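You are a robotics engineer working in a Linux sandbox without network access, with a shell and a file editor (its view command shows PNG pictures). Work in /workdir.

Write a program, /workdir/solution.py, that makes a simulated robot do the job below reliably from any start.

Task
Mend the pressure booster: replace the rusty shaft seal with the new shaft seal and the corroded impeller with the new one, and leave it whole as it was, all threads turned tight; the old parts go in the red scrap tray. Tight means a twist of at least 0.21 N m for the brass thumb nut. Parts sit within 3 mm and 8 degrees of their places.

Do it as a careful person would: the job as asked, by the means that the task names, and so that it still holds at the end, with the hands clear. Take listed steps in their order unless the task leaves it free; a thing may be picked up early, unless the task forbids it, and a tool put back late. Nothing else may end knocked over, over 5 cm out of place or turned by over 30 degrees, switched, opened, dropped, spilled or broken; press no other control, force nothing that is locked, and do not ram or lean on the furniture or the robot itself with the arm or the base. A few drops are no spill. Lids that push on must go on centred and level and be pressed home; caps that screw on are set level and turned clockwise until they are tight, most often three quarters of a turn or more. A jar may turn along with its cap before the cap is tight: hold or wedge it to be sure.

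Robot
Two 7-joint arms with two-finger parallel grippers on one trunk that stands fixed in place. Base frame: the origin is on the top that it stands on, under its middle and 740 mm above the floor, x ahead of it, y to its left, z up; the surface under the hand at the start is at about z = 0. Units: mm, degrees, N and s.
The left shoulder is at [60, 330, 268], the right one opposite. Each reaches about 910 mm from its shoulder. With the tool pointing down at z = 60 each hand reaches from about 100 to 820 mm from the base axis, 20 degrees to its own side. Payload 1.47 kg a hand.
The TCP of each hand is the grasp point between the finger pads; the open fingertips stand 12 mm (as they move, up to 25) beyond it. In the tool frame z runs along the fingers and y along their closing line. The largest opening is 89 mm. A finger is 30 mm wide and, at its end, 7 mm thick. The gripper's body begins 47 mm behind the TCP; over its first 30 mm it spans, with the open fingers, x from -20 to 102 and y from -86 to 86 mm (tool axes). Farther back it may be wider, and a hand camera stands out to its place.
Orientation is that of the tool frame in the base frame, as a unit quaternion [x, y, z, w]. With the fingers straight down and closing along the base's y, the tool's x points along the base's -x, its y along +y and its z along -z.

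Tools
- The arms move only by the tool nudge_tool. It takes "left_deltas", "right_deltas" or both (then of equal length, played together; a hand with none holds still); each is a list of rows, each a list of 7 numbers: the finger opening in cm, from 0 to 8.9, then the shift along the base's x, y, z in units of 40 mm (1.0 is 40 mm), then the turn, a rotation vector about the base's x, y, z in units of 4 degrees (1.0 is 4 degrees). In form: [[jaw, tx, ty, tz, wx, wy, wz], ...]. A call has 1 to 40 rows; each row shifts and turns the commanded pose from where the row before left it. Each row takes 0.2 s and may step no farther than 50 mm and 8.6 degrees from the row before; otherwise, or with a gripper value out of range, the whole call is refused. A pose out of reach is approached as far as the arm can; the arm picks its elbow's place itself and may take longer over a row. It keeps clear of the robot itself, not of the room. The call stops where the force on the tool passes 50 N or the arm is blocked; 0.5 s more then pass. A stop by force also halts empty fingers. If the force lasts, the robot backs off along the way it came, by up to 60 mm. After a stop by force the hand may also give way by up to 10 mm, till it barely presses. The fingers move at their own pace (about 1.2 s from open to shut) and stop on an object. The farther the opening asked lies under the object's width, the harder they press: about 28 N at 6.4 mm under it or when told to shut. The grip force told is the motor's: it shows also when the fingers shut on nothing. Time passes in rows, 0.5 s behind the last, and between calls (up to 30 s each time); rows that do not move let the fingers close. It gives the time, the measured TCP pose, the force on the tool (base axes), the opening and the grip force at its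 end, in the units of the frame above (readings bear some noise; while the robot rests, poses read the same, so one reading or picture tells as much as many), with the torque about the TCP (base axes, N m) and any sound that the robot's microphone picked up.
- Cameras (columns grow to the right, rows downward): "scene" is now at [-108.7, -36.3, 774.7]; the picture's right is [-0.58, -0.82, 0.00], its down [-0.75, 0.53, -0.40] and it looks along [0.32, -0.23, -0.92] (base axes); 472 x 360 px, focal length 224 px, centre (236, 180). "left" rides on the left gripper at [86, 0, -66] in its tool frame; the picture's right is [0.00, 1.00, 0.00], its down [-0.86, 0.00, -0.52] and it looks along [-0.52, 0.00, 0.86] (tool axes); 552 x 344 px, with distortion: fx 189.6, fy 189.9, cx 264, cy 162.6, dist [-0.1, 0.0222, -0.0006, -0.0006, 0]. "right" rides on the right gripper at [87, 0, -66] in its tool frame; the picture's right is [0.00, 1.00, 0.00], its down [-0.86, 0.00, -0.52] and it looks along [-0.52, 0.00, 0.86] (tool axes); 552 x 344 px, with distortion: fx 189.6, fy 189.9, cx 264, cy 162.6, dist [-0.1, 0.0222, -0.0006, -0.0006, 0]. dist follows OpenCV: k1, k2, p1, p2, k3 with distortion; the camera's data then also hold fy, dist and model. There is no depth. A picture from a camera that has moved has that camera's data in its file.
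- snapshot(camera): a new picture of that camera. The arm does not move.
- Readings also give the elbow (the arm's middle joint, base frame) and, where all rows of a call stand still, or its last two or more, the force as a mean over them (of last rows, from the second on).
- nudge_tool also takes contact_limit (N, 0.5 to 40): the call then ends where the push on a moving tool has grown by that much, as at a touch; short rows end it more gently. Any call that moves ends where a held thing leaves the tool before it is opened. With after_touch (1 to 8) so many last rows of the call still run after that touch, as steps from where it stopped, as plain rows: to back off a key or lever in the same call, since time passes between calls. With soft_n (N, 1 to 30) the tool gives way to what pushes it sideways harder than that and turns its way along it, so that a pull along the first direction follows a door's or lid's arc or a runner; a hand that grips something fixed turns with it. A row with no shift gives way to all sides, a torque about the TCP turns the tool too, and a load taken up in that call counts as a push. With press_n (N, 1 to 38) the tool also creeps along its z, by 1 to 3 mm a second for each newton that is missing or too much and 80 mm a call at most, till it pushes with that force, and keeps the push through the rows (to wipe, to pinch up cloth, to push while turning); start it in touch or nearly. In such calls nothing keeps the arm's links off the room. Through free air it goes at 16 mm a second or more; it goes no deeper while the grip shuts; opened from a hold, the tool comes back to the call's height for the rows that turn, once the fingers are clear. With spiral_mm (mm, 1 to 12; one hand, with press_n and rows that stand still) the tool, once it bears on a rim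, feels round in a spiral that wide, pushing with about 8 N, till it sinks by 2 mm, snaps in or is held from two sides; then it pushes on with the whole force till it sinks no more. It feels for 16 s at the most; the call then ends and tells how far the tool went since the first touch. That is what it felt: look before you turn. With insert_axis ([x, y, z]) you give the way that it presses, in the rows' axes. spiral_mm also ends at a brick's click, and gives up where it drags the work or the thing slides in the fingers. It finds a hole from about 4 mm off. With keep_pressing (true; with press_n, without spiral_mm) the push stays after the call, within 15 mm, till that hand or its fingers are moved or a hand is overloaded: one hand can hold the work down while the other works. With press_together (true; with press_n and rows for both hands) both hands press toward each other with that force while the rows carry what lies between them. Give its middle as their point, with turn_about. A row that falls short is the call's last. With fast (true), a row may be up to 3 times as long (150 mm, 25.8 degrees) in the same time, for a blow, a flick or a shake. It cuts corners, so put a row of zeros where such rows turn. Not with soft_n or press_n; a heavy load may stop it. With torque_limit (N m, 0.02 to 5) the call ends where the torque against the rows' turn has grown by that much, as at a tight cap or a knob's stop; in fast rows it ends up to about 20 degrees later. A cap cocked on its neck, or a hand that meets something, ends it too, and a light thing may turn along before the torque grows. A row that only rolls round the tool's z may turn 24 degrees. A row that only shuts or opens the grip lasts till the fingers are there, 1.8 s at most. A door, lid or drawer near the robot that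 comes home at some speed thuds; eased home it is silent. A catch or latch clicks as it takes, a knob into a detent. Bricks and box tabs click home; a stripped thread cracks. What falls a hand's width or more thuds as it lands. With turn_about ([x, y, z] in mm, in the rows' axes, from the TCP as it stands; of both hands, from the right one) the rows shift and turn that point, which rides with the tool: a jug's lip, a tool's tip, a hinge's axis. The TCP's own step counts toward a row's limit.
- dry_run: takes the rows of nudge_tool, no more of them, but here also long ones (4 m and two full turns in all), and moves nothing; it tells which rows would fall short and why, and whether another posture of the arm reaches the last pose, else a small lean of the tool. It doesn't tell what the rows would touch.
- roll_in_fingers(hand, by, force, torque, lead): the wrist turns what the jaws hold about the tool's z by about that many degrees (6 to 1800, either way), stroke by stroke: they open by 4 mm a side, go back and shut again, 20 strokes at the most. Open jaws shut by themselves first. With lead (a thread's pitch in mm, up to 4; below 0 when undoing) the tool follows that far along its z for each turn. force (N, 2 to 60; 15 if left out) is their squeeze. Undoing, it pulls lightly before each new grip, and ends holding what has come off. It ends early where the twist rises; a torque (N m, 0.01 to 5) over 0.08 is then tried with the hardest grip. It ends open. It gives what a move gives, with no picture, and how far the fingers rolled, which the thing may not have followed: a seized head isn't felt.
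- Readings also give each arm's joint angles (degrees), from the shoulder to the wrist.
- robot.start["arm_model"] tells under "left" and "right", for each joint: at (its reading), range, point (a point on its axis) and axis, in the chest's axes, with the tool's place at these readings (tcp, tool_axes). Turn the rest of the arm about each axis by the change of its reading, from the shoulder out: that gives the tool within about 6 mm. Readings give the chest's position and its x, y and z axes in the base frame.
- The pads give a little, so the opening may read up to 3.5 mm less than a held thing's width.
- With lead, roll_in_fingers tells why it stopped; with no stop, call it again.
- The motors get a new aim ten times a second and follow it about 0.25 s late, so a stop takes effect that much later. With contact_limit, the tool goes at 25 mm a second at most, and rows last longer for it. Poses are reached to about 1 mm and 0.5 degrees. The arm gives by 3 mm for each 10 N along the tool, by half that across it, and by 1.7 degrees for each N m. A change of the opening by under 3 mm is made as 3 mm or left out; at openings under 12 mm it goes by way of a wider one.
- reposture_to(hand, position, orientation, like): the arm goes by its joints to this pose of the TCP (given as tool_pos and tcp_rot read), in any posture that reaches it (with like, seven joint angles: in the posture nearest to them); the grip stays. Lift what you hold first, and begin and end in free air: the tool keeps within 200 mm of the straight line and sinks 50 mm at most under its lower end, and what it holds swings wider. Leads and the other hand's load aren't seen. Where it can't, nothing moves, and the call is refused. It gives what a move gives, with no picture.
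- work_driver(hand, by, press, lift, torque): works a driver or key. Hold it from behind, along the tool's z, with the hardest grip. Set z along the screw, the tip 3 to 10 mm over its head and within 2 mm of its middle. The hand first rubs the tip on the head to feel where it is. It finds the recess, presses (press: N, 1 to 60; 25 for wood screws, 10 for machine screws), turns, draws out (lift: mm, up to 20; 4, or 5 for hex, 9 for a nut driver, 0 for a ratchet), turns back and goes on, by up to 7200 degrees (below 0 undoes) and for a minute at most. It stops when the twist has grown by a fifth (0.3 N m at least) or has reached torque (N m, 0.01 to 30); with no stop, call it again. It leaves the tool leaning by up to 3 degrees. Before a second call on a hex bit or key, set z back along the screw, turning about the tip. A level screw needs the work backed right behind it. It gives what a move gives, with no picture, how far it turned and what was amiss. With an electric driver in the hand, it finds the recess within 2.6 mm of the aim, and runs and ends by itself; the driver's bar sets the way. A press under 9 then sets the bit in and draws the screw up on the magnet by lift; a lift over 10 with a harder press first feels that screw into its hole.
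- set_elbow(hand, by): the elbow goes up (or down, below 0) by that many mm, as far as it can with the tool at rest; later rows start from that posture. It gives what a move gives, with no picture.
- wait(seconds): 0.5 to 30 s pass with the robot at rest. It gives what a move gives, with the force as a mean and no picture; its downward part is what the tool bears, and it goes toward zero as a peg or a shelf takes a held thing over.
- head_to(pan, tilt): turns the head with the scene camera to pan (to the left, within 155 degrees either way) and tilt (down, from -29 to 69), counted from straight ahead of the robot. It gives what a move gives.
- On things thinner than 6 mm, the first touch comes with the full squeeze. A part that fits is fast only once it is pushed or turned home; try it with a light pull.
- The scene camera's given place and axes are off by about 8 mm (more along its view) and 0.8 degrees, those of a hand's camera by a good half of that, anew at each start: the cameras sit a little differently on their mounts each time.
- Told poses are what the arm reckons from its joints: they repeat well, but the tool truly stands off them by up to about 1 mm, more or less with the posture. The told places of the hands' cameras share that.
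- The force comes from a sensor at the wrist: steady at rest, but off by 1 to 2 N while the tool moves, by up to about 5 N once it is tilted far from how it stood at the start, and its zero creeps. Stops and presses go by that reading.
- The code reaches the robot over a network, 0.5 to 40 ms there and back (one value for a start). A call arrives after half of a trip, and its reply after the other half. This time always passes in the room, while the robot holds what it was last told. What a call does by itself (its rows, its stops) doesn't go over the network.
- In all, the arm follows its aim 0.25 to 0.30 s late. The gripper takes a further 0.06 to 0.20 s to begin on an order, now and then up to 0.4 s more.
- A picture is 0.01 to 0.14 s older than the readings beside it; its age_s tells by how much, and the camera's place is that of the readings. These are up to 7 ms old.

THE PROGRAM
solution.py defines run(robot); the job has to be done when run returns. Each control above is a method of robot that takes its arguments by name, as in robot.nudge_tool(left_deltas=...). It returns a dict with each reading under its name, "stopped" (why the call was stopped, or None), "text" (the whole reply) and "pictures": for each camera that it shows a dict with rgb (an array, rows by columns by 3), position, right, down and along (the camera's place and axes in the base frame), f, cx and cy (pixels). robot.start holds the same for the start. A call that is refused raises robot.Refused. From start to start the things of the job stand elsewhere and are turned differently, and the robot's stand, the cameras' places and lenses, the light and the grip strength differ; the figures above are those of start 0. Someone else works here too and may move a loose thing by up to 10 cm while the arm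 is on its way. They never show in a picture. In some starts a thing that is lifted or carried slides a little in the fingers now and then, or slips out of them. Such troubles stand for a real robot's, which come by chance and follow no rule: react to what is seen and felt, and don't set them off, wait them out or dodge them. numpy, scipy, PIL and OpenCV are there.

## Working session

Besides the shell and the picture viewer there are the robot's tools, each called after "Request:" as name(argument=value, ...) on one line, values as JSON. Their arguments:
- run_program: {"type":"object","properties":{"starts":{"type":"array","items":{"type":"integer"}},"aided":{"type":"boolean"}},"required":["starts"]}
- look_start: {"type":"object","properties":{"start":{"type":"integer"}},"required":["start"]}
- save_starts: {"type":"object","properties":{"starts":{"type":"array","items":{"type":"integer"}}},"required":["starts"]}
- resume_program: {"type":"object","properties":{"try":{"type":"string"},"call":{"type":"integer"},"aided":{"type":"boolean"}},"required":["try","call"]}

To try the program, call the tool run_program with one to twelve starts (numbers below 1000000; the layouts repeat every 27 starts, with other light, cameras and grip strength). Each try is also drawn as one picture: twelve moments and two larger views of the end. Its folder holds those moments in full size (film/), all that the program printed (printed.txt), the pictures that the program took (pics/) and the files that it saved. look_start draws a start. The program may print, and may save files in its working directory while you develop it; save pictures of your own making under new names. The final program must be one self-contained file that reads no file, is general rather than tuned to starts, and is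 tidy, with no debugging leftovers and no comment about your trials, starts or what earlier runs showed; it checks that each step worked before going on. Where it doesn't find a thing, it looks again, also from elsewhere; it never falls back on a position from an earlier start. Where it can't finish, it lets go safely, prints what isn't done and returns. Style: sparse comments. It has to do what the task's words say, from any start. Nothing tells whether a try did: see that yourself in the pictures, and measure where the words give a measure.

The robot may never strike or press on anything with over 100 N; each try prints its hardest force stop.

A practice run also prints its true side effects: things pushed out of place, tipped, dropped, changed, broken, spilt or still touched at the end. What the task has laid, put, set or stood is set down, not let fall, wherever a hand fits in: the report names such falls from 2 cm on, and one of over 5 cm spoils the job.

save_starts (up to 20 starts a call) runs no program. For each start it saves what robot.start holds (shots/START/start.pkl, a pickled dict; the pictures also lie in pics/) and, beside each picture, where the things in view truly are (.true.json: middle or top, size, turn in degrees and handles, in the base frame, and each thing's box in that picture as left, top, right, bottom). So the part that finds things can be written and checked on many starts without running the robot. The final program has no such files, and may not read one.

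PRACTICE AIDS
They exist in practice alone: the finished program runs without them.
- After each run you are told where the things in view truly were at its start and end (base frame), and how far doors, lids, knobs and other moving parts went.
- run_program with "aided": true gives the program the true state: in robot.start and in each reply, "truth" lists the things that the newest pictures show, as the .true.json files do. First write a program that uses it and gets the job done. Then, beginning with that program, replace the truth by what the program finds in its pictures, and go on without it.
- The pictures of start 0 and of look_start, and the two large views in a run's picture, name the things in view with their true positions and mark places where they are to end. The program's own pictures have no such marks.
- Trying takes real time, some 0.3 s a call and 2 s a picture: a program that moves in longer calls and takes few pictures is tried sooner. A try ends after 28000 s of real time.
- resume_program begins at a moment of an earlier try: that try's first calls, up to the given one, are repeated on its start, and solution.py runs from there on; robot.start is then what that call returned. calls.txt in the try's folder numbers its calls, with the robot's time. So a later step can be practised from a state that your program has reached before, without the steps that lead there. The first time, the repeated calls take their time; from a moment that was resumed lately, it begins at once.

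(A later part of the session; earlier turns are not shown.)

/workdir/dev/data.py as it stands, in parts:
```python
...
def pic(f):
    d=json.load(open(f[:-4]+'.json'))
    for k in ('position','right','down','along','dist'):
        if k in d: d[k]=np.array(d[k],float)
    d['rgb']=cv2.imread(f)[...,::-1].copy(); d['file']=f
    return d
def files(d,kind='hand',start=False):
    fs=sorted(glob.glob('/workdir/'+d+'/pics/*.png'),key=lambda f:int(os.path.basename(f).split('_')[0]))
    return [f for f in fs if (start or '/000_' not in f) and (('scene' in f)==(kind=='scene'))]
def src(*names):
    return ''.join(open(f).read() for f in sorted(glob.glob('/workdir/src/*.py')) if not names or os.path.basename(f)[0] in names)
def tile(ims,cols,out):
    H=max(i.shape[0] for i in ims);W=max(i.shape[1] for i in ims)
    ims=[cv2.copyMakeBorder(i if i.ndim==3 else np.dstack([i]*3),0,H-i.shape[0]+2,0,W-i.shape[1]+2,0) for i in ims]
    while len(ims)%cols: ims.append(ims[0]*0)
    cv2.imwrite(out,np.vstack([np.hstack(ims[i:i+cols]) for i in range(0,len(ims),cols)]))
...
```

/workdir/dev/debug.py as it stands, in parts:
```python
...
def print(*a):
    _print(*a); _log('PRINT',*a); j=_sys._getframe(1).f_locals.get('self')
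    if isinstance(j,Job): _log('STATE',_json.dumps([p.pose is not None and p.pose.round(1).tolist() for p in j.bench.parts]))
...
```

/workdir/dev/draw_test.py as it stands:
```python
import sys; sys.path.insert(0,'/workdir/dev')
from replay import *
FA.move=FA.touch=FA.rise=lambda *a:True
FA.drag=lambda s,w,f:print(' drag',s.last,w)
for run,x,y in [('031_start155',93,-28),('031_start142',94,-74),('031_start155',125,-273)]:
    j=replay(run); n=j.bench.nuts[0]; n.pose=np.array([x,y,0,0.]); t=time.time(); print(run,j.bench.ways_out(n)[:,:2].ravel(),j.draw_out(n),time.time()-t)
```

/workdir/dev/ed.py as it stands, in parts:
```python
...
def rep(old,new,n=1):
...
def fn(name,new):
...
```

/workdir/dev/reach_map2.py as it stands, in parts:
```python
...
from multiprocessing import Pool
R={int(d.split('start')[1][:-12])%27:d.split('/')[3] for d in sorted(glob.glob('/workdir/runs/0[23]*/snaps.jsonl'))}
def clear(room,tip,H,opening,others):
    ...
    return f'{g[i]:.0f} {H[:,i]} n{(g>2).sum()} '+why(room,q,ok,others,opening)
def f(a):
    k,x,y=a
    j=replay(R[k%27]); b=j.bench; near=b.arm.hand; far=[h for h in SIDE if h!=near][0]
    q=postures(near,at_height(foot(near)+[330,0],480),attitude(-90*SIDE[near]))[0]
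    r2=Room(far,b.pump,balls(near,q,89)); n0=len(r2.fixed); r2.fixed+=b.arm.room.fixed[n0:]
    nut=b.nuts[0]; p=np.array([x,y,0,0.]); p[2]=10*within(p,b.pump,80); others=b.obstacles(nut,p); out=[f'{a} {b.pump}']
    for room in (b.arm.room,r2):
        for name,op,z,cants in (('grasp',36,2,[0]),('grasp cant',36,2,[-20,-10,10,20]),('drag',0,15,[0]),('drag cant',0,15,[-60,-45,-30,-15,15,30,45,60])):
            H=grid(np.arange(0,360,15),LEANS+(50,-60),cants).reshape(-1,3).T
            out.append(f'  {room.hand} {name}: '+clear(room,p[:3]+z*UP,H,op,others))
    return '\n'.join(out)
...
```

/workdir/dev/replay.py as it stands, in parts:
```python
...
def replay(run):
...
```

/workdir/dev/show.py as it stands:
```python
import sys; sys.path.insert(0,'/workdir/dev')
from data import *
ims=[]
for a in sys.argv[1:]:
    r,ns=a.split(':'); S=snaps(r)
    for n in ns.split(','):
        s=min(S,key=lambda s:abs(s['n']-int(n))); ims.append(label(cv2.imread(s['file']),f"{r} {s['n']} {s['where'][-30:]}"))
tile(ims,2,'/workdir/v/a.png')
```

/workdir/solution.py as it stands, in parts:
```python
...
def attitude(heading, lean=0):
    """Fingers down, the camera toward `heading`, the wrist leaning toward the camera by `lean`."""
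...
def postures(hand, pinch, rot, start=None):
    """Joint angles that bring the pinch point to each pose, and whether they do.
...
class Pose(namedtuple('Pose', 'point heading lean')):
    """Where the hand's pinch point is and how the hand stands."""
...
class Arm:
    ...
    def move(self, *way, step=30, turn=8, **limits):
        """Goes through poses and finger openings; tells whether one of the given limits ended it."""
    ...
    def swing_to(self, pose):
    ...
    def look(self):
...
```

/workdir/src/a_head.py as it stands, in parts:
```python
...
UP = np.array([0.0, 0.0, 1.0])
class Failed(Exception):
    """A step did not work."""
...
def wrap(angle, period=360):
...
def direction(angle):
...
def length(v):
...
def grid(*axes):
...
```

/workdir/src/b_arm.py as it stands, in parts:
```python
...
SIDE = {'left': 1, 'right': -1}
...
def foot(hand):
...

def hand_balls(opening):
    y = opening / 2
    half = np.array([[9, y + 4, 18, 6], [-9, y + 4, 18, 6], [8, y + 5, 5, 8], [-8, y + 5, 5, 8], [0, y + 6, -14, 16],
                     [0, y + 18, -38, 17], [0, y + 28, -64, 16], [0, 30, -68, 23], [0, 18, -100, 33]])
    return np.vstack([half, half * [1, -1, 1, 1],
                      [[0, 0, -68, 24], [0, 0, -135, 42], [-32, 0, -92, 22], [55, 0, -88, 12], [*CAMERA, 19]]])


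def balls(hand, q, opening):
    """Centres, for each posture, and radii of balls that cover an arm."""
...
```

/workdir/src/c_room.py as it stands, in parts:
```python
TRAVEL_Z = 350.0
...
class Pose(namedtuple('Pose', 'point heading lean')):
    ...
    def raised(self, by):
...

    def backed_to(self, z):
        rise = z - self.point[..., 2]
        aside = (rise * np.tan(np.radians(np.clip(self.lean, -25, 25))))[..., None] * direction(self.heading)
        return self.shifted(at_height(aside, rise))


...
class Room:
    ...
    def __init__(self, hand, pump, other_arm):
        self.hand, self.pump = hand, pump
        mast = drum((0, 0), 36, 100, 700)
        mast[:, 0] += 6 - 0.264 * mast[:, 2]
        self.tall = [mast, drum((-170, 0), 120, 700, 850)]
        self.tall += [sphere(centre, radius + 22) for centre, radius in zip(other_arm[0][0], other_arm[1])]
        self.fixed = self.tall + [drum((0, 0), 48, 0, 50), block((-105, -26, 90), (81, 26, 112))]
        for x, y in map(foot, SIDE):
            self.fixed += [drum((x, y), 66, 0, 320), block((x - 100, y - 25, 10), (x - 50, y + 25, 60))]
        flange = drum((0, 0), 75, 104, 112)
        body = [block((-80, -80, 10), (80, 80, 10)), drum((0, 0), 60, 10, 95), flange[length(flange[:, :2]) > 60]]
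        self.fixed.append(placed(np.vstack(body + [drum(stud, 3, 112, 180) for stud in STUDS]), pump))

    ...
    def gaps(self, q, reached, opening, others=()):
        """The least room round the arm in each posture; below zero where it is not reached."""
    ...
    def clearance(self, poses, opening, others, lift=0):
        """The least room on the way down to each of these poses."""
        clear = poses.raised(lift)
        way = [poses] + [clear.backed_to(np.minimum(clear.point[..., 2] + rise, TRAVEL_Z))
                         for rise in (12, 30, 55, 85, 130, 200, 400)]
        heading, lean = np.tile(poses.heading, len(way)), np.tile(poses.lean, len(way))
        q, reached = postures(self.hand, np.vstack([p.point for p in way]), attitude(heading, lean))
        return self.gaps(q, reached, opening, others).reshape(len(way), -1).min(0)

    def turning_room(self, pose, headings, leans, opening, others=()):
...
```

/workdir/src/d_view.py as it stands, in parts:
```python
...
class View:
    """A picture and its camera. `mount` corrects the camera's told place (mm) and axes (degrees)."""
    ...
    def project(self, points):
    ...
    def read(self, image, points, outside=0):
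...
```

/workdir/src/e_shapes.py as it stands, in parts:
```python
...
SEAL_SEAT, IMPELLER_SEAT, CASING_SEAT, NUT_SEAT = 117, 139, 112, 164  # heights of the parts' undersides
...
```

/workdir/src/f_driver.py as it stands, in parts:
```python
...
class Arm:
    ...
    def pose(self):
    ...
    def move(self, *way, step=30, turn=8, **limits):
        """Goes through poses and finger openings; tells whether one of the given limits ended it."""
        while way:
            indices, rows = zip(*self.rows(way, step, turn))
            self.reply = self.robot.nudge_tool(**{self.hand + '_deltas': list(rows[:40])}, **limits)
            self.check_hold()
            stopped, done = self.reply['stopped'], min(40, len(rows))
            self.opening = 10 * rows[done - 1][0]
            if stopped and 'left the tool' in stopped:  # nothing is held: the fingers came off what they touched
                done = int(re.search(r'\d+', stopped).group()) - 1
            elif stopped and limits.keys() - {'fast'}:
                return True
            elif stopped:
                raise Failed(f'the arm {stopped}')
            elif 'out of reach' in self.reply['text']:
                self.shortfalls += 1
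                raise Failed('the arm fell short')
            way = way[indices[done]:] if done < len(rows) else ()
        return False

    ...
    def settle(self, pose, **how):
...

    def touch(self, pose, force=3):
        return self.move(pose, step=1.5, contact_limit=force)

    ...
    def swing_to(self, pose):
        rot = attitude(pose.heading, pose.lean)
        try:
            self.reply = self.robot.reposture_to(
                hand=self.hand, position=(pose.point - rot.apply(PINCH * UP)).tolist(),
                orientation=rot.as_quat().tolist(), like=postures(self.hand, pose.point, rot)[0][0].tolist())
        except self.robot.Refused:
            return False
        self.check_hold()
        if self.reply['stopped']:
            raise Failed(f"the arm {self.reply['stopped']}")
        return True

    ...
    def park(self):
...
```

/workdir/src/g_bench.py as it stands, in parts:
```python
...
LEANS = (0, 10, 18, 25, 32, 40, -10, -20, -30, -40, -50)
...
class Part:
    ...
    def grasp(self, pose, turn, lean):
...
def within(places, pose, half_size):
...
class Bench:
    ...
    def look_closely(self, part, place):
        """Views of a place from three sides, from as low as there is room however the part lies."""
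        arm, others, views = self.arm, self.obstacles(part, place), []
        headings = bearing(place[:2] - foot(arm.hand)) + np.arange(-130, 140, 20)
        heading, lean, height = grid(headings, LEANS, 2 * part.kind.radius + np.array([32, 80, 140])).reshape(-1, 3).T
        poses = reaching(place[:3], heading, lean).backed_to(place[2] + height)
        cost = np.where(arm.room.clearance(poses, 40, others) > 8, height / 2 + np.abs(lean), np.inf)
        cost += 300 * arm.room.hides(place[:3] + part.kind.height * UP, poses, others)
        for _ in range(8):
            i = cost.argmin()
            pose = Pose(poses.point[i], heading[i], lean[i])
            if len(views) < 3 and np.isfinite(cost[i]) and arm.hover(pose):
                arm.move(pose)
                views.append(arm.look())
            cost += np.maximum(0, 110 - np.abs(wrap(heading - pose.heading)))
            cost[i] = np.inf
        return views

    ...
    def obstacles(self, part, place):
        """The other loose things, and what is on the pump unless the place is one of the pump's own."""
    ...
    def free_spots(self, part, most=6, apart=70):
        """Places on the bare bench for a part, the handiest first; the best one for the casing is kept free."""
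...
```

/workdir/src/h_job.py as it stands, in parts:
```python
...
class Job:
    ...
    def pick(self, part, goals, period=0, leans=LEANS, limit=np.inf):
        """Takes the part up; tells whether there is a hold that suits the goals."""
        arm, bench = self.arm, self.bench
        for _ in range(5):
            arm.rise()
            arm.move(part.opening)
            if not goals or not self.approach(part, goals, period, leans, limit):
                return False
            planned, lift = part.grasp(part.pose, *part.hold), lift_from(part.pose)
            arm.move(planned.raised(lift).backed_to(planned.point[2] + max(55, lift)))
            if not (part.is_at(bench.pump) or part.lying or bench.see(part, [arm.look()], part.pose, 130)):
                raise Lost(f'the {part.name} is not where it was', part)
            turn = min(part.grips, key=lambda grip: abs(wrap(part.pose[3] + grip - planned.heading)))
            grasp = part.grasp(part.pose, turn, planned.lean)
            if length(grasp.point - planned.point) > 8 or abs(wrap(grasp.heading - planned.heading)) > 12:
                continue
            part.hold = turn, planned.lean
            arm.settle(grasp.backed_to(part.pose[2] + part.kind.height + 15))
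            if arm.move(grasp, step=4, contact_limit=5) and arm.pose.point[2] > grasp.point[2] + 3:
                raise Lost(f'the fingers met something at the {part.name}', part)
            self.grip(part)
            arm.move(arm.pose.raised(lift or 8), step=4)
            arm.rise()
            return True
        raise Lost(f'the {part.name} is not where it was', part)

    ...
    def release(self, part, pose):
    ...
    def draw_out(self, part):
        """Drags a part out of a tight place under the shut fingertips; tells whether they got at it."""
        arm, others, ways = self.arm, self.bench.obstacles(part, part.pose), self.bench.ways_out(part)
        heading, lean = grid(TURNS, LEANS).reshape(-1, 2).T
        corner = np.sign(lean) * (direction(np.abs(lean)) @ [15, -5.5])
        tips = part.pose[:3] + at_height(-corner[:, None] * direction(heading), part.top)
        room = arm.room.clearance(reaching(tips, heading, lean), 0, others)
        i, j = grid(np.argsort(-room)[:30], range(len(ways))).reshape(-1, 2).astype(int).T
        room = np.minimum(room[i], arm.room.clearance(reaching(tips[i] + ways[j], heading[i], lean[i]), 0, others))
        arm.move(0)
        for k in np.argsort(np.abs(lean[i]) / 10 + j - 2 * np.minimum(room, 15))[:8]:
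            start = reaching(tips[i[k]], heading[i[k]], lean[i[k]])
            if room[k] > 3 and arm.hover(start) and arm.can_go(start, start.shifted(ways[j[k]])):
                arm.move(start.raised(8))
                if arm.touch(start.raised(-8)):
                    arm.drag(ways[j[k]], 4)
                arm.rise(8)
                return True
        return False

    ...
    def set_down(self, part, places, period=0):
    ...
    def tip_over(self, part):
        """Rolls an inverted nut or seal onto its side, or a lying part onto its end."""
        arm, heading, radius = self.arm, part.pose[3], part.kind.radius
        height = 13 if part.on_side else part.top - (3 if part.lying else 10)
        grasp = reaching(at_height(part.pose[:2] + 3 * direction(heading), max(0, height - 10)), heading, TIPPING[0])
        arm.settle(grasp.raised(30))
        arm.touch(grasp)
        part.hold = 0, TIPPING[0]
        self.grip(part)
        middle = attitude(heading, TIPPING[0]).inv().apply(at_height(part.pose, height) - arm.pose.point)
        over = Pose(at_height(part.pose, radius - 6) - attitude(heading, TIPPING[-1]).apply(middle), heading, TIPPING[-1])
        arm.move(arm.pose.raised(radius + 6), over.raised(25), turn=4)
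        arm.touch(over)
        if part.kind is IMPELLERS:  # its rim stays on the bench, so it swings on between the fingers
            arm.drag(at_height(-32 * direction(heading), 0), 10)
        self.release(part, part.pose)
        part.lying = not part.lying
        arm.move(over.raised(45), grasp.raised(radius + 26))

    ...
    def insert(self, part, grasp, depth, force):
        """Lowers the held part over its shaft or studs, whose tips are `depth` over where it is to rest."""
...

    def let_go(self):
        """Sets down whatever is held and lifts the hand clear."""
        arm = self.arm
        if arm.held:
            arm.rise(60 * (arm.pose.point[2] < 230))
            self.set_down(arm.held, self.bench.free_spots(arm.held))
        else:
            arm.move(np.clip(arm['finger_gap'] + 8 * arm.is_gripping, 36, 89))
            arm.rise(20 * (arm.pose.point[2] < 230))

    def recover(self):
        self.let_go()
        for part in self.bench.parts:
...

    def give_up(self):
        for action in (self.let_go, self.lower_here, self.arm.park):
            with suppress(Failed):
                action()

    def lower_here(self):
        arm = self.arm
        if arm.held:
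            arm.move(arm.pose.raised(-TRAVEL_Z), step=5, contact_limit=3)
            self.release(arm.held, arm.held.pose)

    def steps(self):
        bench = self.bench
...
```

```bash
cd /workdir; ./lg 034_start155 0 200 170 | grep -E "match|draw_out|drag|PRINT|DRY|seek nut|inverted|tipping" | head -50
```

```text
 > match 3 0 1.87 [93.6 -27.8 0.0 0.0]
 > match 3 360 1.21 [96.1 -29.8 0.0 218.0]
 > seek nut [93.6 -27.8 0.0 0.0] False
27 take_up.draw_out 692.6 [50.9 17.2 367.9] F [1.8 -0.2 0.1] Tz -0.04 gap 0.0 N21
33 take_up.draw_out 704.2 [102.2 -20.3 49.7] F [3.7 7.5 -0.1] Tz 0.33 gap 0.0 N21
34 draw_out.touch 705.3 [100.6 -21.0 48.2] F [0.8 4.4 -1.9] Tz 0.09 gap 0.0 N21 STOP3 touch; the commanded pose now lies on the row's line as far along as the tool got
35 draw_out.drag 712.0 [143.8 -7.7 27.2] F [-0.9 -0.5 4.3] Tz -0.07 gap 0.0 N21
36 draw_out.rise 715.4 [276.6 69.1 362.1] F [1.7 0.3 -0.2] Tz -0.07 gap 0.0 N21
PRINT While screwing the nuts on: the nut had to be drawn out of a tight place.
 > match 3 0 1.78 [93.5 -27.9 0.0 4.0]
 > match 3 360 1.27 [95.0 -26.9 0.0 206.0]
 > seek nut [93.5 -27.9 0.0 4.0] False
65 take_up.draw_out 766.5 [49.4 16.3 368.2] F [1.3 -0.1 0.4] Tz -0.04 gap 0.0 N22
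71 take_up.draw_out 778.4 [106.6 -18.9 60.9] F [1.0 2.1 0.7] Tz 0.01 gap 4.1 N1 STOP12 the force on the tool passed its limit at 61 N (the readings are from after the sto
PRINT While screwing the nuts on: the arm STOP12 the force on the tool passed its limit at 61 N (the readings are from after the stop).
PRINT While screwing the nuts on: the arm STOP3 the force on the tool passed its limit at 62 N (the readings are from after the stop).
PRINT While screwing the nuts on: the arm STOP3 the force on the tool passed its limit at 75 N (the readings are from after the stop).
PRINT While screwing the nuts on: the arm STOP3 the force on the tool passed its limit at 59 N (the readings are from after the stop).
PRINT While screwing the nuts on: the arm STOP3 the force on the tool passed its limit at 62 N (the readings are from after the stop).
PRINT While screwing the nuts on: the arm STOP3 the force on the tool passed its limit at 63 N (the readings are from after the stop).
PRINT While screwing the nuts on: the arm STOP3 the force on the tool passed its limit at 80 N (the readings are from after the stop).
PRINT While screwing the nuts on: the arm STOP3 the force on the tool passed its limit at 58 N (the readings are from after the stop).
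PRINT While screwing the nuts on: the arm STOP3 the force on the tool passed its limit at 66 N (the readings are from after the stop).
PRINT While screwing the nuts on: the arm STOP3 the force on the tool passed its limit at 84 N (the readings are from after the stop).
PRINT While screwing the nuts on: the arm STOP3 the force on the tool passed its limit at 60 N (the readings are from after the stop).
PRINT Not done screwing the nuts on
```

```bash
cd /workdir; ./lg 034_start155 28 33 250; ./lg 034_start155 66 76 200 | grep -v PRINT; ls runs/034_start155/film; sed -n 385,395p runs/034_start155/calls.txt | cut -c1-200; python3 dev/show.py 034_start155:$(grep "look_closely.look SNAP" runs/034_start155/log.txt | head -3 | cut -d' ' -f1 | paste -sd,),9
```

```text
28 hover.travel.swing_to 696.1 [63.6 -134.7 368.8] F [1.5 -0.2 0.3] Tz 0.00 gap 0.0 N21
29 hover.travel.swing_to 697.6 [179.0 -175.1 368.2] F [1.5 -0.3 0.3] Tz -0.02 gap 0.0 N21
30 hover.travel.swing_to 701.2 [231.1 51.3 362.2] F [1.5 0.5 0.2] Tz -0.05 gap 0.0 N21
33 take_up.draw_out 704.2 [102.2 -20.3 49.7] F [3.7 7.5 -0.1] Tz 0.33 gap 0.0 N21
66 hover.travel.swing_to 770.1 [59.8 -134.9 368.8] F [1.3 0.0 0.2] Tz -0.02 gap 0.0 N23
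67 hover.travel.swing_to 771.6 [177.8 -174.9 368.3] F [1.3 -0.2 0.3] Tz -0.01 gap 0.0 N23
68 hover.travel.swing_to 775.2 [230.6 51.7 361.8] F [1.2 0.3 0.3] Tz -0.05 gap 0.0 N23
71 take_up.draw_out 778.4 [106.6 -18.9 60.9] F [1.0 2.1 0.7] Tz 0.01 gap 4.1 N1 STOP12 the force on the tool passed its limit at 61 N (the readings are from after the stop)
72 recover.let_go 779.8 [107.0 -18.6 61.0] F [1.1 1.3 -0.1] Tz 0.02 gap 36.0 N0
73 let_go.rise 780.8 [105.8 -19.7 64.8] F [2.0 1.9 -1.4] Tz 0.08 gap 36.0 N0 STOP3 the force on the tool passed its limit at 62 N (the readings are from after the stop)
74 recover.let_go 782.0 [105.7 -19.0 64.4] F [0.6 1.6 -1.1] Tz 0.03 gap 35.7 N0
75 let_go.rise 783.0 [104.3 -21.7 67.8] F [1.2 0.9 0.3] Tz -0.01 gap 36.0 N0 STOP3 the force on the tool passed its limit at 75 N (the readings are from after the stop)
76 recover.let_go 783.8 [103.7 -22.3 66.9] F [1.7 0.9 0.0] Tz 0.00 gap 36.0 N0
00_649s.png
01_649s.png
02_685s.png
03_685s.png
04_685s.png
05_722s.png
06_722s.png
07_761s.png
08_761s.png
09_761s.png
10_797s.png
11_797s.png
385 763.0 s nudge_tool
386 766.5 s nudge_tool
387 770.1 s reposture_to
388 771.6 s reposture_to
389 775.2 s reposture_to
390 775.2 s dry_run
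391 775.2 s dry_run
392 778.4 s nudge_tool
393 779.8 s nudge_tool
394 780.8 s nudge_tool
395 782.0 s nudge_tool
```

View /workdir/v/a.png

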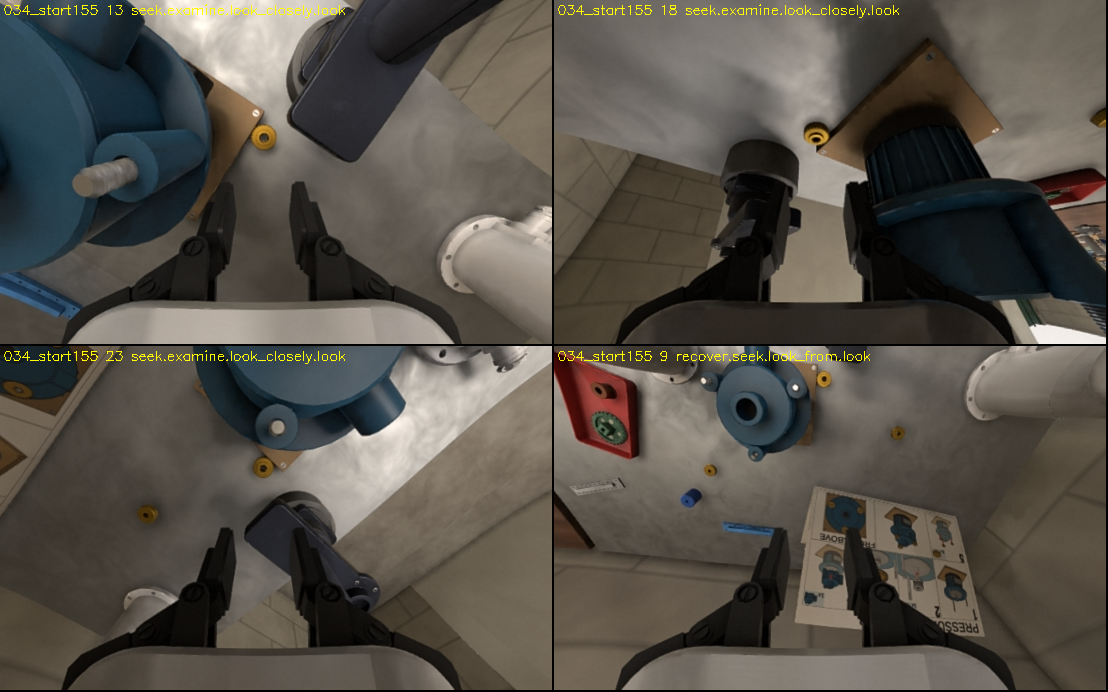

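```bash
cd /workdir; python3 - <<'E'
import cv2,numpy as np
a=cv2.imread('runs/034_start155/film.png'); print(a.shape)
for f in ['10_797s','11_797s']: print(cv2.imread(f'runs/034_start155/film/{f}.png').shape)
cv2.imwrite('v/a.png',a[a.shape[0]*11//20:])
E
```

```text
(1000, 1280, 3)
(400, 640, 3)
(400, 640, 3)
```

View /workdir/v/a.png

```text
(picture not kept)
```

```bash
cd /workdir; cat > exp/shape.py <<'E'

def run(robot):
    import json
    a,b=Arm(robot,'left'),Arm(robot,'right'); out=[]
    a.swing_to(Pose(np.array([250,60,430.]),90,0)); a.move(0)
    b.swing_to(Pose(np.array([250,-110,500.]),90,-110)); b.move(89)
    for h,o in ((-90,0),(-90,39),(0,39),(-45,39)):
        a.swing_to(Pose(np.array([250,60,430.]),h,0)); a.move(o)
        v=b.look(); im=cv2.resize(v.picture['rgb'][...,::-1],None,fx=3,fy=3,interpolation=cv2.INTER_CUBIC)
        out.append(dict(tcp=a['tool_pos'].tolist(),rot=a['tcp_rot'].tolist(),o=o))
    json.dump(out,open('out.json','w')); print(b.pose)
E
cat src/*.py exp/shape.py > solution.py
```

```text
(no output)
```

Request:
run_program(starts=[0], aided=true)

```text
start 0: the program ran to its end; ended at 22 s after 16 calls; force stops 0; side effects: none; picture: runs/035_start0/film.png
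truly, at the start (base frame, mm): new shaft seal middle [71.0, 56.0, 11.0], turned 44.0 degrees; new impeller middle [201.0, 73.0, 10.0], turned 143.0 degrees; booster casing middle [147.0, -120.0, 152.0], turned -90.0 degrees; brass thumb nut middle [210.0, -120.0, 172.0], turned -90.0 degrees; brass thumb nut middle [120.0, -65.0, 172.0], turned -90.0 degrees; brass thumb nut middle [120.0, -175.0, 172.0], turned -90.0 degrees; pump scrap top [160.0, -513.0, 4.0], turned -91.0 degrees; booster leaflet middle [438.0, 147.0, 133.0], turned -81.0 degrees; blue float middle [378.0, -340.0, 21.0], turned -79.0 degrees; grey nozzle strip middle [378.0, -620.0, 8.0], turned -76.0 degrees
truly, at the end (base frame, mm): new shaft seal middle [71.0, 56.0, 11.0], turned 44.0 degrees; new impeller middle [201.0, 73.0, 10.0], turned 143.0 degrees; booster casing middle [147.0, -120.0, 152.0], turned -90.0 degrees; brass thumb nut middle [210.0, -120.0, 172.0], turned -90.0 degrees; brass thumb nut middle [120.0, -65.0, 172.0], turned -90.0 degrees; brass thumb nut middle [120.0, -175.0, 172.0], turned -90.0 degrees; pump scrap top [160.0, -513.0, 4.0], turned -91.0 degrees; booster leaflet middle [438.0, 147.0, 133.0], turned -81.0 degrees; blue float middle [378.0, -340.0, 21.0], turned -79.0 degrees; grey nozzle strip middle [378.0, -620.0, 8.0], turned -76.0 degrees
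Pose(point=array([ 331.66200004, -496.        ,  405.300038  ]), heading=np.float64(180.0), lean=np.float64(-0.11459152082900122))
```

```bash
cd /workdir; cat > dev/shape.py <<'E'
import sys; sys.path.insert(0,'/workdir/dev')
from data import *
exec(src())
d='runs/035_start0'; ims=[]
for f,o in zip(files(d),json.load(open(d+'/out.json'))):
    v=View(pic(f)); im=cv2.resize(v.picture['rgb'][...,::-1],None,fx=3,fy=3,interpolation=cv2.INTER_CUBIC)
    B=hand_balls(o['o']); C=Rotation.from_quat(o['rot']).apply(B[:,:3])+o['tcp']
    for c,r in zip(C,B[:,3]):
        n=(c-v.eye)/length(c-v.eye); u=np.cross(n,UP); u/=length(u); w=np.cross(n,u)
        P=v.project(c+r*direction(np.arange(0,360,10))@np.array([u,w]))*3+1
        cv2.polylines(im,[P.round().astype(np.int32)],True,(0,255,0),1)
    m=(v.project(np.array(o['tcp'])+[0,0,65])*3).astype(int); y=max(0,m[1]-300); ims.append(im[y:y+600,m[0]-230:m[0]+270])
tile(ims,2,'v/a.png')
E
python3 dev/shape.py
```

```text
(no output)
```

View /workdir/v/a.png

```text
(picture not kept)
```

```bash
cd /workdir; python3 - <<'E'
import sys; sys.path.insert(0,'/workdir/dev')
from data import *
exec(src())
np.set_printoptions(precision=0,suppress=True)
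for p,h,l in (([250,-110,500.],90,-110),([300,0,400.],70,-95),([300,30,400.],70,-95)): print(postures('right',np.array(p),attitude(h,l)))
for h in (-110,-20,-65): print(postures('left',np.array([335,125,390.]),attitude(h,0)))
E
sed -i 's/np.array(\[250,60,430.\]),90,0/np.array([335,125,390.]),-110,0/; s/np.array(\[250,-110,500.\]),90,-110/np.array([300,20,400.]),70,-95/; s/250,60,430./335,125,390./; s/((-90,0),(-90,39),(0,39),(-45,39))/((-110,0),(-110,39),(-20,39),(-65,39))/' exp/shape.py; cat src/*.py exp/shape.py > solution.py; sed -i 's/035_/036_/' dev/shape.py
```

```text
(array([[-17., -60.,   0., 169., 105., 112., 258.]]), array([False]))
(array([[ 44., -56.,   0., 166., 132.,  36., 224.]]), array([False]))
(array([[ 49., -48.,   0., 162., 141.,  35., 216.]]), array([False]))
(array([[ 37., -24.,   0., 110.,  -0.,  94., -73.]]), array([ True]))
(array([[ 37., -24.,   0., 110.,   0.,  94.,  17.]]), array([ True]))
(array([[ 37., -24.,   0., 110.,  -0.,  94., -28.]]), array([ True]))
```

Request:
run_program(starts=[24], aided=true)

```text
start 24: the program ran to its end; ended at 18 s after 16 calls; force stops 0; side effects: none; picture: runs/036_start24/film.png
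truly, at the start (base frame, mm): new shaft seal middle [113.0, -44.0, 11.0], turned 129.0 degrees; new impeller middle [271.0, -312.0, 10.0], turned -12.0 degrees; booster casing middle [153.0, -180.0, 152.0], turned 90.0 degrees; brass thumb nut middle [90.0, -180.0, 172.0], turned 90.0 degrees; brass thumb nut middle [180.0, -235.0, 172.0], turned 90.0 degrees; brass thumb nut middle [180.0, -125.0, 172.0], turned 90.0 degrees; pump scrap top [226.0, 178.0, 4.0], turned 74.0 degrees; red scrap tray middle [226.0, 178.0, 14.0], turned 74.0 degrees
truly, at the end (base frame, mm): new shaft seal middle [113.0, -44.0, 11.0], turned 129.0 degrees; new impeller middle [271.0, -312.0, 10.0], turned -12.0 degrees; booster casing middle [153.0, -180.0, 152.0], turned 90.0 degrees; brass thumb nut middle [90.0, -180.0, 172.0], turned 90.0 degrees; brass thumb nut middle [180.0, -235.0, 172.0], turned 90.0 degrees; brass thumb nut middle [180.0, -125.0, 172.0], turned 90.0 degrees; pump scrap top [226.0, 178.0, 4.0], turned 74.0 degrees; red scrap tray middle [226.0, 178.0, 14.0], turned 74.0 degrees
Pose(point=array([299.92166848,  19.80523297, 400.45404136]), heading=np.float64(-109.16105842403817), lean=np.float64(-85.00546402396267))
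```

```bash
cd /workdir; sed -i 's/036_start0/036_start24/' dev/shape.py; python3 dev/shape.py
```

```text
(no output)
```

View /workdir/v/a.png

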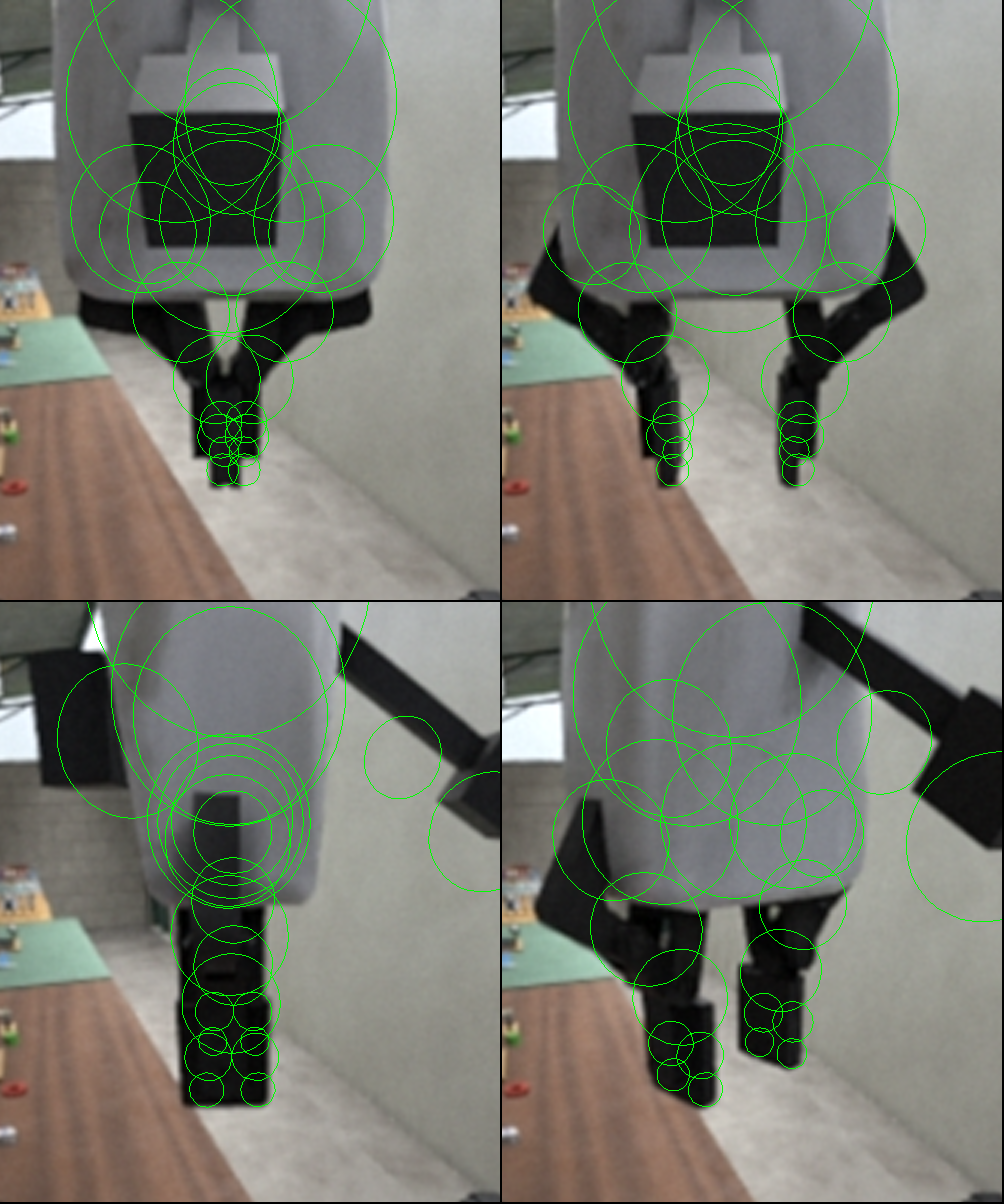

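```bash
cd /workdir; cat dev/plan_test.py | head -40; python3 - <<'E'
import sys; sys.path.insert(0,'dev')
from ed import *
fn('hand_balls','''
def hand_balls(opening):
    finger = [[9, 4, 18, 6], [-9, 4, 18, 6], [8, 5, 5, 8], [-8, 5, 5, 8], [0, 6, -14, 16], [0, 18, -38, 17],
              [0, 35, -45, 12], [0, 27, -62, 15]]
    housing = [[10, 37, -58, 14], [-10, 37, -58, 14], [0, 30, -75, 24], [0, 19, -100, 34], [0, 12, -135, 39]]
    half = np.vstack([np.add(finger, [0, opening / 2, 0, 0]), housing])
    middle = [[0, 0, -68, 24], [-32, 0, -92, 23], [55, 0, -100, 13], [90, 0, -75, 23]]
    return np.vstack([half, half * [1, -1, 1, 1], middle])
''')
rep("""    def touch(self""","""    def descend(self, pose):
        \"\"\"Goes slowly to a pose; backs off from whatever it meets, and shuns that pose from then on.\"\"\"
        start = self.pose
        if self.move(pose, step=10, contact_limit=10):
            self.room.shunned.append(pose)
            self.move(start)
            raise Failed('the hand met something on its way down')

    def touch(self""")
fn('rise','''
    def rise(self, lift=0, **limits):
        clear = self.pose.raised(lift)
        way = [clear] * bool(lift) + [clear.backed_to(self.travel_z)] * bool(clear.point[2] < self.travel_z - 10)
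        if self.move(*way, **limits):
            raise Failed('the hand met something on its way up')
''')
rep("""        self.hand, self.pump = hand, pump
""","""        self.hand, self.pump, self.shunned = hand, pump, []
""")
rep("""        return self.gaps(q, reached, opening, others).reshape(len(way), -1).min(0)
""","""        room = self.gaps(q, reached, opening, others).reshape(len(way), -1).min(0)
        return np.where(np.any([poses.is_like(pose) for pose in self.shunned], 0), -1, room)
""")
rep("""    def backed_to(self""","""    def is_like(self, other):
        near = length((self.point - other.point)[..., :2]) < 40
        return near & (np.abs(wrap(self.heading - other.heading)) < 25) & (np.abs(self.lean - other.lean) < 12)

    def backed_to(self""")
rep("""                arm.move(pose)
                views.append""","""                arm.descend(pose)
                views.append""")
rep("arm.move(planned.raised(lift).backed_to","arm.descend(planned.raised(lift).backed_to")
rep("arm.move(start.raised(8))","arm.descend(start.backed_to(start.point[2] + 8))")
rep("""        arm.settle(grasp.raised(30))
        arm.touch(grasp)""","""        arm.descend(grasp.raised(30))
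        arm.touch(grasp)""")
rep("raise Failed(f'the arm {stopped}')","raise Failed('the arm was stopped on its way')")
rep('''raise Failed(f"the arm {self.reply['stopped']}")''',"raise Failed('the arm was stopped on its way')")
fn('let_go','''
    def let_go(self):
        """Sets down whatever is held and lifts the hand clear."""
        arm = self.arm
        at_pump = CASING_SEAT < arm.pose.point[2] < 230
        if arm.held:
            arm.rise(60 * at_pump, contact_limit=30)
            self.set_down(arm.held, self.bench.free_spots(arm.held))
        else:
            arm.move(np.clip(arm['finger_gap'] + 8 * arm.is_gripping, 36, 89))
            arm.rise(20 * at_pump, contact_limit=20)
''')
fn('give_up','''
    def give_up(self):
        arm = self.arm
        with suppress(Failed):
            self.let_go()
        with suppress(Failed):
            if arm.held:
                arm.move(arm.pose.raised(-TRAVEL_Z), step=5, contact_limit=3)
                self.release(arm.held, arm.held.pose)
            self.let_go()
            arm.park()
''')
fn('lower_here','')
rep("if room[k] > 3 and","if room[k] > 4 and")
E
python3 dev/draw_test.py; (time python3 dev/plan_test.py) 2>&1 | cut -c1-200
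```

```text
import sys,time; sys.path.insert(0,'/workdir/dev')
from data import *
exec(src())
class FA:
    def can_go(s,*a): return True
    def hover(s,p,l=0): s.last=p; return True
def setup(k):
    L=LAY[k]; j=Job(None); b=j.bench; b.pump=np.r_[L['pump'][:2],0,180*(k in(3,4,15,24))]
    near,far=sorted(SIDE,key=lambda h:length(foot(h)-b.pump[:2]))
    q=postures(far,at_height(foot(far)+[330,0],480),attitude(-90*SIDE[far]))[0]
    b.arm=FA(); b.arm.hand=near; b.arm.room=Room(near,b.pump,balls(far,q,89))
    b.tray=np.r_[L['tray'][:2],0,L['tray'][-1]+90]
    b.seal=Part('seal',SEALS,SEAL,None,1,np.r_[L['seal'][:2],0,0]); b.imp=Part('imp',IMPELLERS,IMPELLER,None,1,np.r_[L['imp'][:2],0,L['imp'][-1]])
    b.oi=Part('oi',IMPELLERS,IMPELLER,None,1,b.seat(139)); b.os=Part('os',SEALS,SEAL,None,1,b.seat(117))
    b.studs=[np.r_[x,0] for x in placed(at_height(STUDS,NUT_SEAT),b.pump)]
    lf=np.r_[L['leaf'][:2]-60*direction(L['leaf'][2]+90),0,L['leaf'][2]+90]
    b.arm.room.fixed.append(placed(np.vstack([on_leaflet(block((-64,-212,0),(265,212,0))),block((-32,-212,0),(165,212,0))]),lf))
    b.parts=[b.seal,b.imp,b.oi,b.os]; return j,b
if __name__=='__main__':
  for k in map(int,sys.argv[1:]) if sys.argv[1:] else range(27):
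    j,b=setup(k); out=[]; t=time.time()
    def cl(p,pose): return int(b.arm.room.clearance(b.arm.last,p.kind.width+12,b.loose(p),lift_from(pose))[0])
    for p in (b.oi,b.os):
        if j.approach(p,b.tray_spots(p),0,LEANS): p.pose,g=j.carry(p,b.tray_spots(p)); out.append(f'{p.name} {p.hold[1]}/{cl(p,p.pose)}')
        else: out.append(p.name+' NO')
    for p,z in((b.seal,117),(b.imp,139)):
        if j.approach(p,[b.seat(z)+[0,0,0,90]],p.shapes[-1].period,(0,10)): out.append(f'{p.name} {p.hold[1]}/{cl(p,p.pose)}')
        elif j.approach(p,[np.r_[300,y*SIDE[b.arm.hand],0,0] for y in (0,250)],0,LEANS): out.append(f'{p.name} via {p.hold[1]}/{cl(p,p.pose)}')
        else: out.append(p.name+' NO')
        p.pose=b.seat(z)
    nut=Part('nut',NUTS,NUT,None,1)
    out.append(' '.join('%d/%d'%(m.lean,a) for m,a in [j.reach_stud(j.strokes(nut,x)) for x in b.studs]))
    print(k,*out,'%.0fs'%(time.time()-t),sep=' | ')
031_start155 [  8.  44.  23.  39.  -8.  44.  34.  29. -22.  39.  42.  15. -34.  29.  45.   0.] False 0.7520816326141357
Traceback (most recent call last):
  File "/workdir/dev/plan_test.py", line 21, in <module>
    j,b=setup(k); out=[]; t=time.time()
        ~~~~~^^^
  File "/workdir/dev/plan_test.py", line 13, in setup
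    b.seal=Part('seal',SEALS,SEAL,None,1,np.r_[L['seal'][:2],0,0]); b.imp=Part('imp',IMPELLERS,IMPELLER,None,1,np.r_[L['imp'][:2],0,L['imp'][-1]])
                                                                                               ^^^^^^^^
NameError: name 'IMPELLER' is not defined. Did you mean: 'IMPELLERS'?

real	0m0.431s
user	0m0.587s
sys	0m0.045sTraceback (most recent call last):
  File "/workdir/dev/draw_test.py", line 6, in <module>
    j=replay(run); n=j.bench.nuts[0]; n.pose=np.array([x,y,0,0.]); t=time.time(); print(run,j.bench.ways_out(n)[:,:2].ravel(),j.draw_out(n),time.time()-t)
                                                                                                                              ~~~~~~~~~~^^^
  File "<string>", line 1091, in draw_out
AttributeError: 'FA' object has no attribute 'descend'
```

```bash
cd /workdir; sed -i "s/IMPELLERS,IMPELLER,None/IMPELLERS,*impeller_shapes('brass')/" dev/plan_test.py; sed -i 's/FA.move=/FA.descend=FA.move=/' dev/draw_test.py; (python3 dev/plan_test.py > v/plan.txt 2>&1 &) ; cat > dev/reach_map3.py <<'E'
import sys; sys.path.insert(0,'/workdir/dev')
exec(open('/workdir/dev/reach_map2.py').read().split('def f(a)')[0])
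for k in (20,7,19,24):
    j=replay(R[k]); b=j.bench; nut=b.nuts[0]; out=[]
    for t in (-60,-20,20,60):
      for d in ((94,t),(-94,t),(t,94),(t,-94),(t/3+50,50-t/3+10),(-t/3-50,t/3-60),(-t/3-50,60-t/3)):
        p=np.r_[b.pump[:2]+d,0,0]; p[2]=10*within(p,b.pump,80)
        if length(p[:2])<62 or min(length(p[:2]-foot(h)) for h in SIDE)<78: continue
        others=b.obstacles(nut,p); r=[]
        for op,z,cants in ((39,2,[0]),(0,15,[0]),(0,15,[-50,-25,25,50])):
            H=grid(np.arange(0,360,15),LEANS if len(cants)==1 else (-40,-20,0,20,35),cants).reshape(-1,3).T
            r.append(int(clear(b.arm.room,p[:3]+z*UP,H,op,others).split()[0]))
            if r[-1]>(2 if op else 7): break
        if len(r)>1: out.append(f'{p[:3]}{r[1:]}')
    print(k,b.pump,len(out),'of 28:',*out)
E
python3 dev/reach_map3.py; sleep 20; cat v/plan.txt
```

```text
Traceback (most recent call last):
  File "/workdir/dev/plan_test.py", line 32, in <module>
    out.append(' '.join('%d/%d'%(m.lean,a) for m,a in [j.reach_stud(j.strokes(nut,x)) for x in b.studs]))
                                                       ~~~~~~~~~~~~^^^^^^^^^^^^^^^^^^
  File "<string>", line 1284, in reach_stud
  File "<string>", line 1277, in farthest
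AttributeError: 'FA' object has no attribute 'shortfalls'Traceback (most recent call last):
  File "/workdir/dev/reach_map3.py", line 4, in <module>
    j=replay(R[k]); b=j.bench; nut=b.nuts[0]; out=[]
  File "/workdir/dev/replay.py", line 21, in replay
    b.survey(); return j
    ~~~~~~~~^^
  File "<string>", line 814, in survey
  File "/workdir/dev/replay.py", line 14, in fp
    mount,b.pump=calibrate(V[:n],np.array([*LAY[k]['pump'][:2],0,0.]))
    ^^^^^^^^^^^^
TypeError: cannot unpack non-iterable NoneType object
```

```bash
cd /workdir; sed -i "s/^class FA:/class FA:\n    shortfalls=0/" dev/plan_test.py dev/replay.py; sed -i "s#glob.glob('/workdir/runs/0\[23\]\*/snaps.jsonl')#glob.glob('/workdir/runs/02*/snaps.jsonl')+glob.glob('/workdir/runs/03[01]*/snaps.jsonl')#" dev/*.py; (python3 dev/plan_test.py > v/plan.txt 2>&1 &) ; python3 dev/reach_map3.py; sleep 20; cat v/plan.txt
```

```text
20 [ 147. -121.    0.    0.] 12 of 28: [ 87. -27.   0.][7, 14] [  87. -215.    0.][2, 14] [ 117. -201.   10.][-1, 11] [117. -41.   0.][4, 10] [ 127. -215.    0.][14] [ 104. -187.   10.][-1, 8] [104. -54.  10.][-1, 8] [ 167. -215.    0.][16] [  91. -174.   10.][6, 9] [ 91. -67.  10.][5, 4] [ 53. -61.   0.][8] [ 77. -81.  10.][9]
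7 [  98. -169.    0.   -0.] 13 of 28: [ 38. -75.   0.][10] [128. -89.   0.][9] [  68. -249.    0.][-1, 1] [ 68. -89.  10.][-1, 11] [ 78. -75.   0.][10] [  55. -236.   10.][-1, 8] [  55. -103.   10.][2, 8] [ 118. -263.    0.][11] [  41. -223.   10.][5, 9] [  41. -116.   10.][6, 9] [ 192. -109.    0.][8] [ 158. -263.    0.][16] [  28. -209.   10.][8]
19 [149. 180.   0.  -0.] 12 of 28: [89. 86.  0.][10] [179. 260.   0.][9] [119. 100.   0.][9] [119. 260.  10.][-1, 6] [129. 274.   0.][4, 10] [106. 113.  10.][2, 8] [106. 246.  10.][-1, 2] [ 92. 126.  10.][6, 9] [ 92. 233.  10.][-1, 6] [ 55. 240.   0.][12] [219. 220.  10.][9] [ 79. 220.  10.][7, 11]
24 [ 152. -181.    0. -180.] 10 of 28: [  58. -241.    0.][11] [ 92. -87.   0.][10] [ 122. -261.    0.][-1, 10] [132. -87.   0.][17] [ 132. -275.    0.][0, 12] [ 108. -247.   10.][-1, 2] [ 108. -114.   10.][8] [  95. -234.   10.][-1, 4] [  95. -127.   10.][6, 9] [  82. -221.   10.][0, 9]
0 | oi 10/24 | os 0/14 | seal 10/3 | imp 0/78 | 0/270 0/270 0/270 | 3s
1 | oi 18/24 | os 18/6 | seal 0/38 | imp 0/32 | 0/270 0/270 0/270 | 3s
2 | oi 0/23 | os 10/21 | seal 10/28 | imp 0/25 | 0/270 10/110 0/270 | 3s
3 | oi 10/15 | os 10/5 | seal 10/31 | imp 10/34 | 0/270 0/270 10/140 | 3s
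4 | oi 0/29 | os 10/20 | seal 10/21 | imp 0/19 | 0/270 0/270 0/270 | 3s
5 | oi 0/20 | os 0/19 | seal via -30/8 | imp 10/21 | 0/270 10/110 0/270 | 3s
6 | oi 10/24 | os 18/14 | seal 10/16 | imp via 18/14 | 0/270 0/270 0/270 | 3s
7 | oi 0/21 | os 10/22 | seal 10/13 | imp 10/2 | 0/270 0/270 18/110 | 3s
8 | oi 0/23 | os 10/22 | seal 0/17 | imp via 18/19 | 0/270 0/270 0/270 | 3s
9 | oi 0/20 | os 0/20 | seal 10/2 | imp via 18/25 | 0/270 10/110 0/270 | 3s
10 | oi 10/17 | os 18/13 | seal via 32/11 | imp 10/44 | 0/270 0/270 0/270 | 4s
11 | oi 10/22 | os 25/17 | seal 10/34 | imp 10/14 | 0/270 0/270 18/110 | 3s
12 | oi 10/24 | os 10/18 | seal 10/25 | imp 10/14 | 0/270 0/270 18/110 | 3s
13 | oi 10/23 | os -20/13 | seal 0/22 | imp 0/50 | 0/270 0/270 0/270 | 3s
14 | oi 10/24 | os 18/13 | seal 0/33 | imp 10/20 | 0/270 0/270 0/270 | 3s
15 | oi 0/23 | os 10/16 | seal 10/13 | imp via 32/31 | 0/270 0/270 0/270 | 3s
16 | oi 0/24 | os 10/18 | seal via -40/2 | imp 0/46 | 0/270 0/270 18/110 | 4s
17 | oi 0/25 | os 0/20 | seal via 32/24 | imp 10/13 | 0/270 10/110 0/270 | 4s
18 | oi 0/23 | os 0/19 | seal via 25/18 | imp 0/28 | 0/270 10/110 0/270 | 4s
19 | oi 10/17 | os 18/9 | seal 0/37 | imp via 32/18 | 0/270 10/110 0/270 | 4s
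20 | oi 0/17 | os 18/20 | seal via 25/19 | imp 0/57 | 0/270 0/270 0/270 | 4s
21 | oi 0/28 | os 18/22 | seal 0/34 | imp 0/73 | 0/270 0/270 0/270 | 3s
22 | oi 0/19 | os 18/19 | seal 10/3 | imp 0/21 | 0/270 0/270 18/110 | 3s
23 | oi 0/23 | os 0/19 | seal via 18/8 | imp via 18/16 | 0/270 10/110 0/270 | 4s
24 | oi 0/23 | os 0/14 | seal 10/3 | imp 10/41 | 0/255 0/185 0/270 | 3s
25 | oi 10/15 | os 18/7 | seal 10/4 | imp 10/10 | 0/270 0/270 0/270 | 3s
26 | oi 0/22 | os 0/19 | seal 10/16 | imp 0/33 | 0/270 0/270 0/270 | 3s
```

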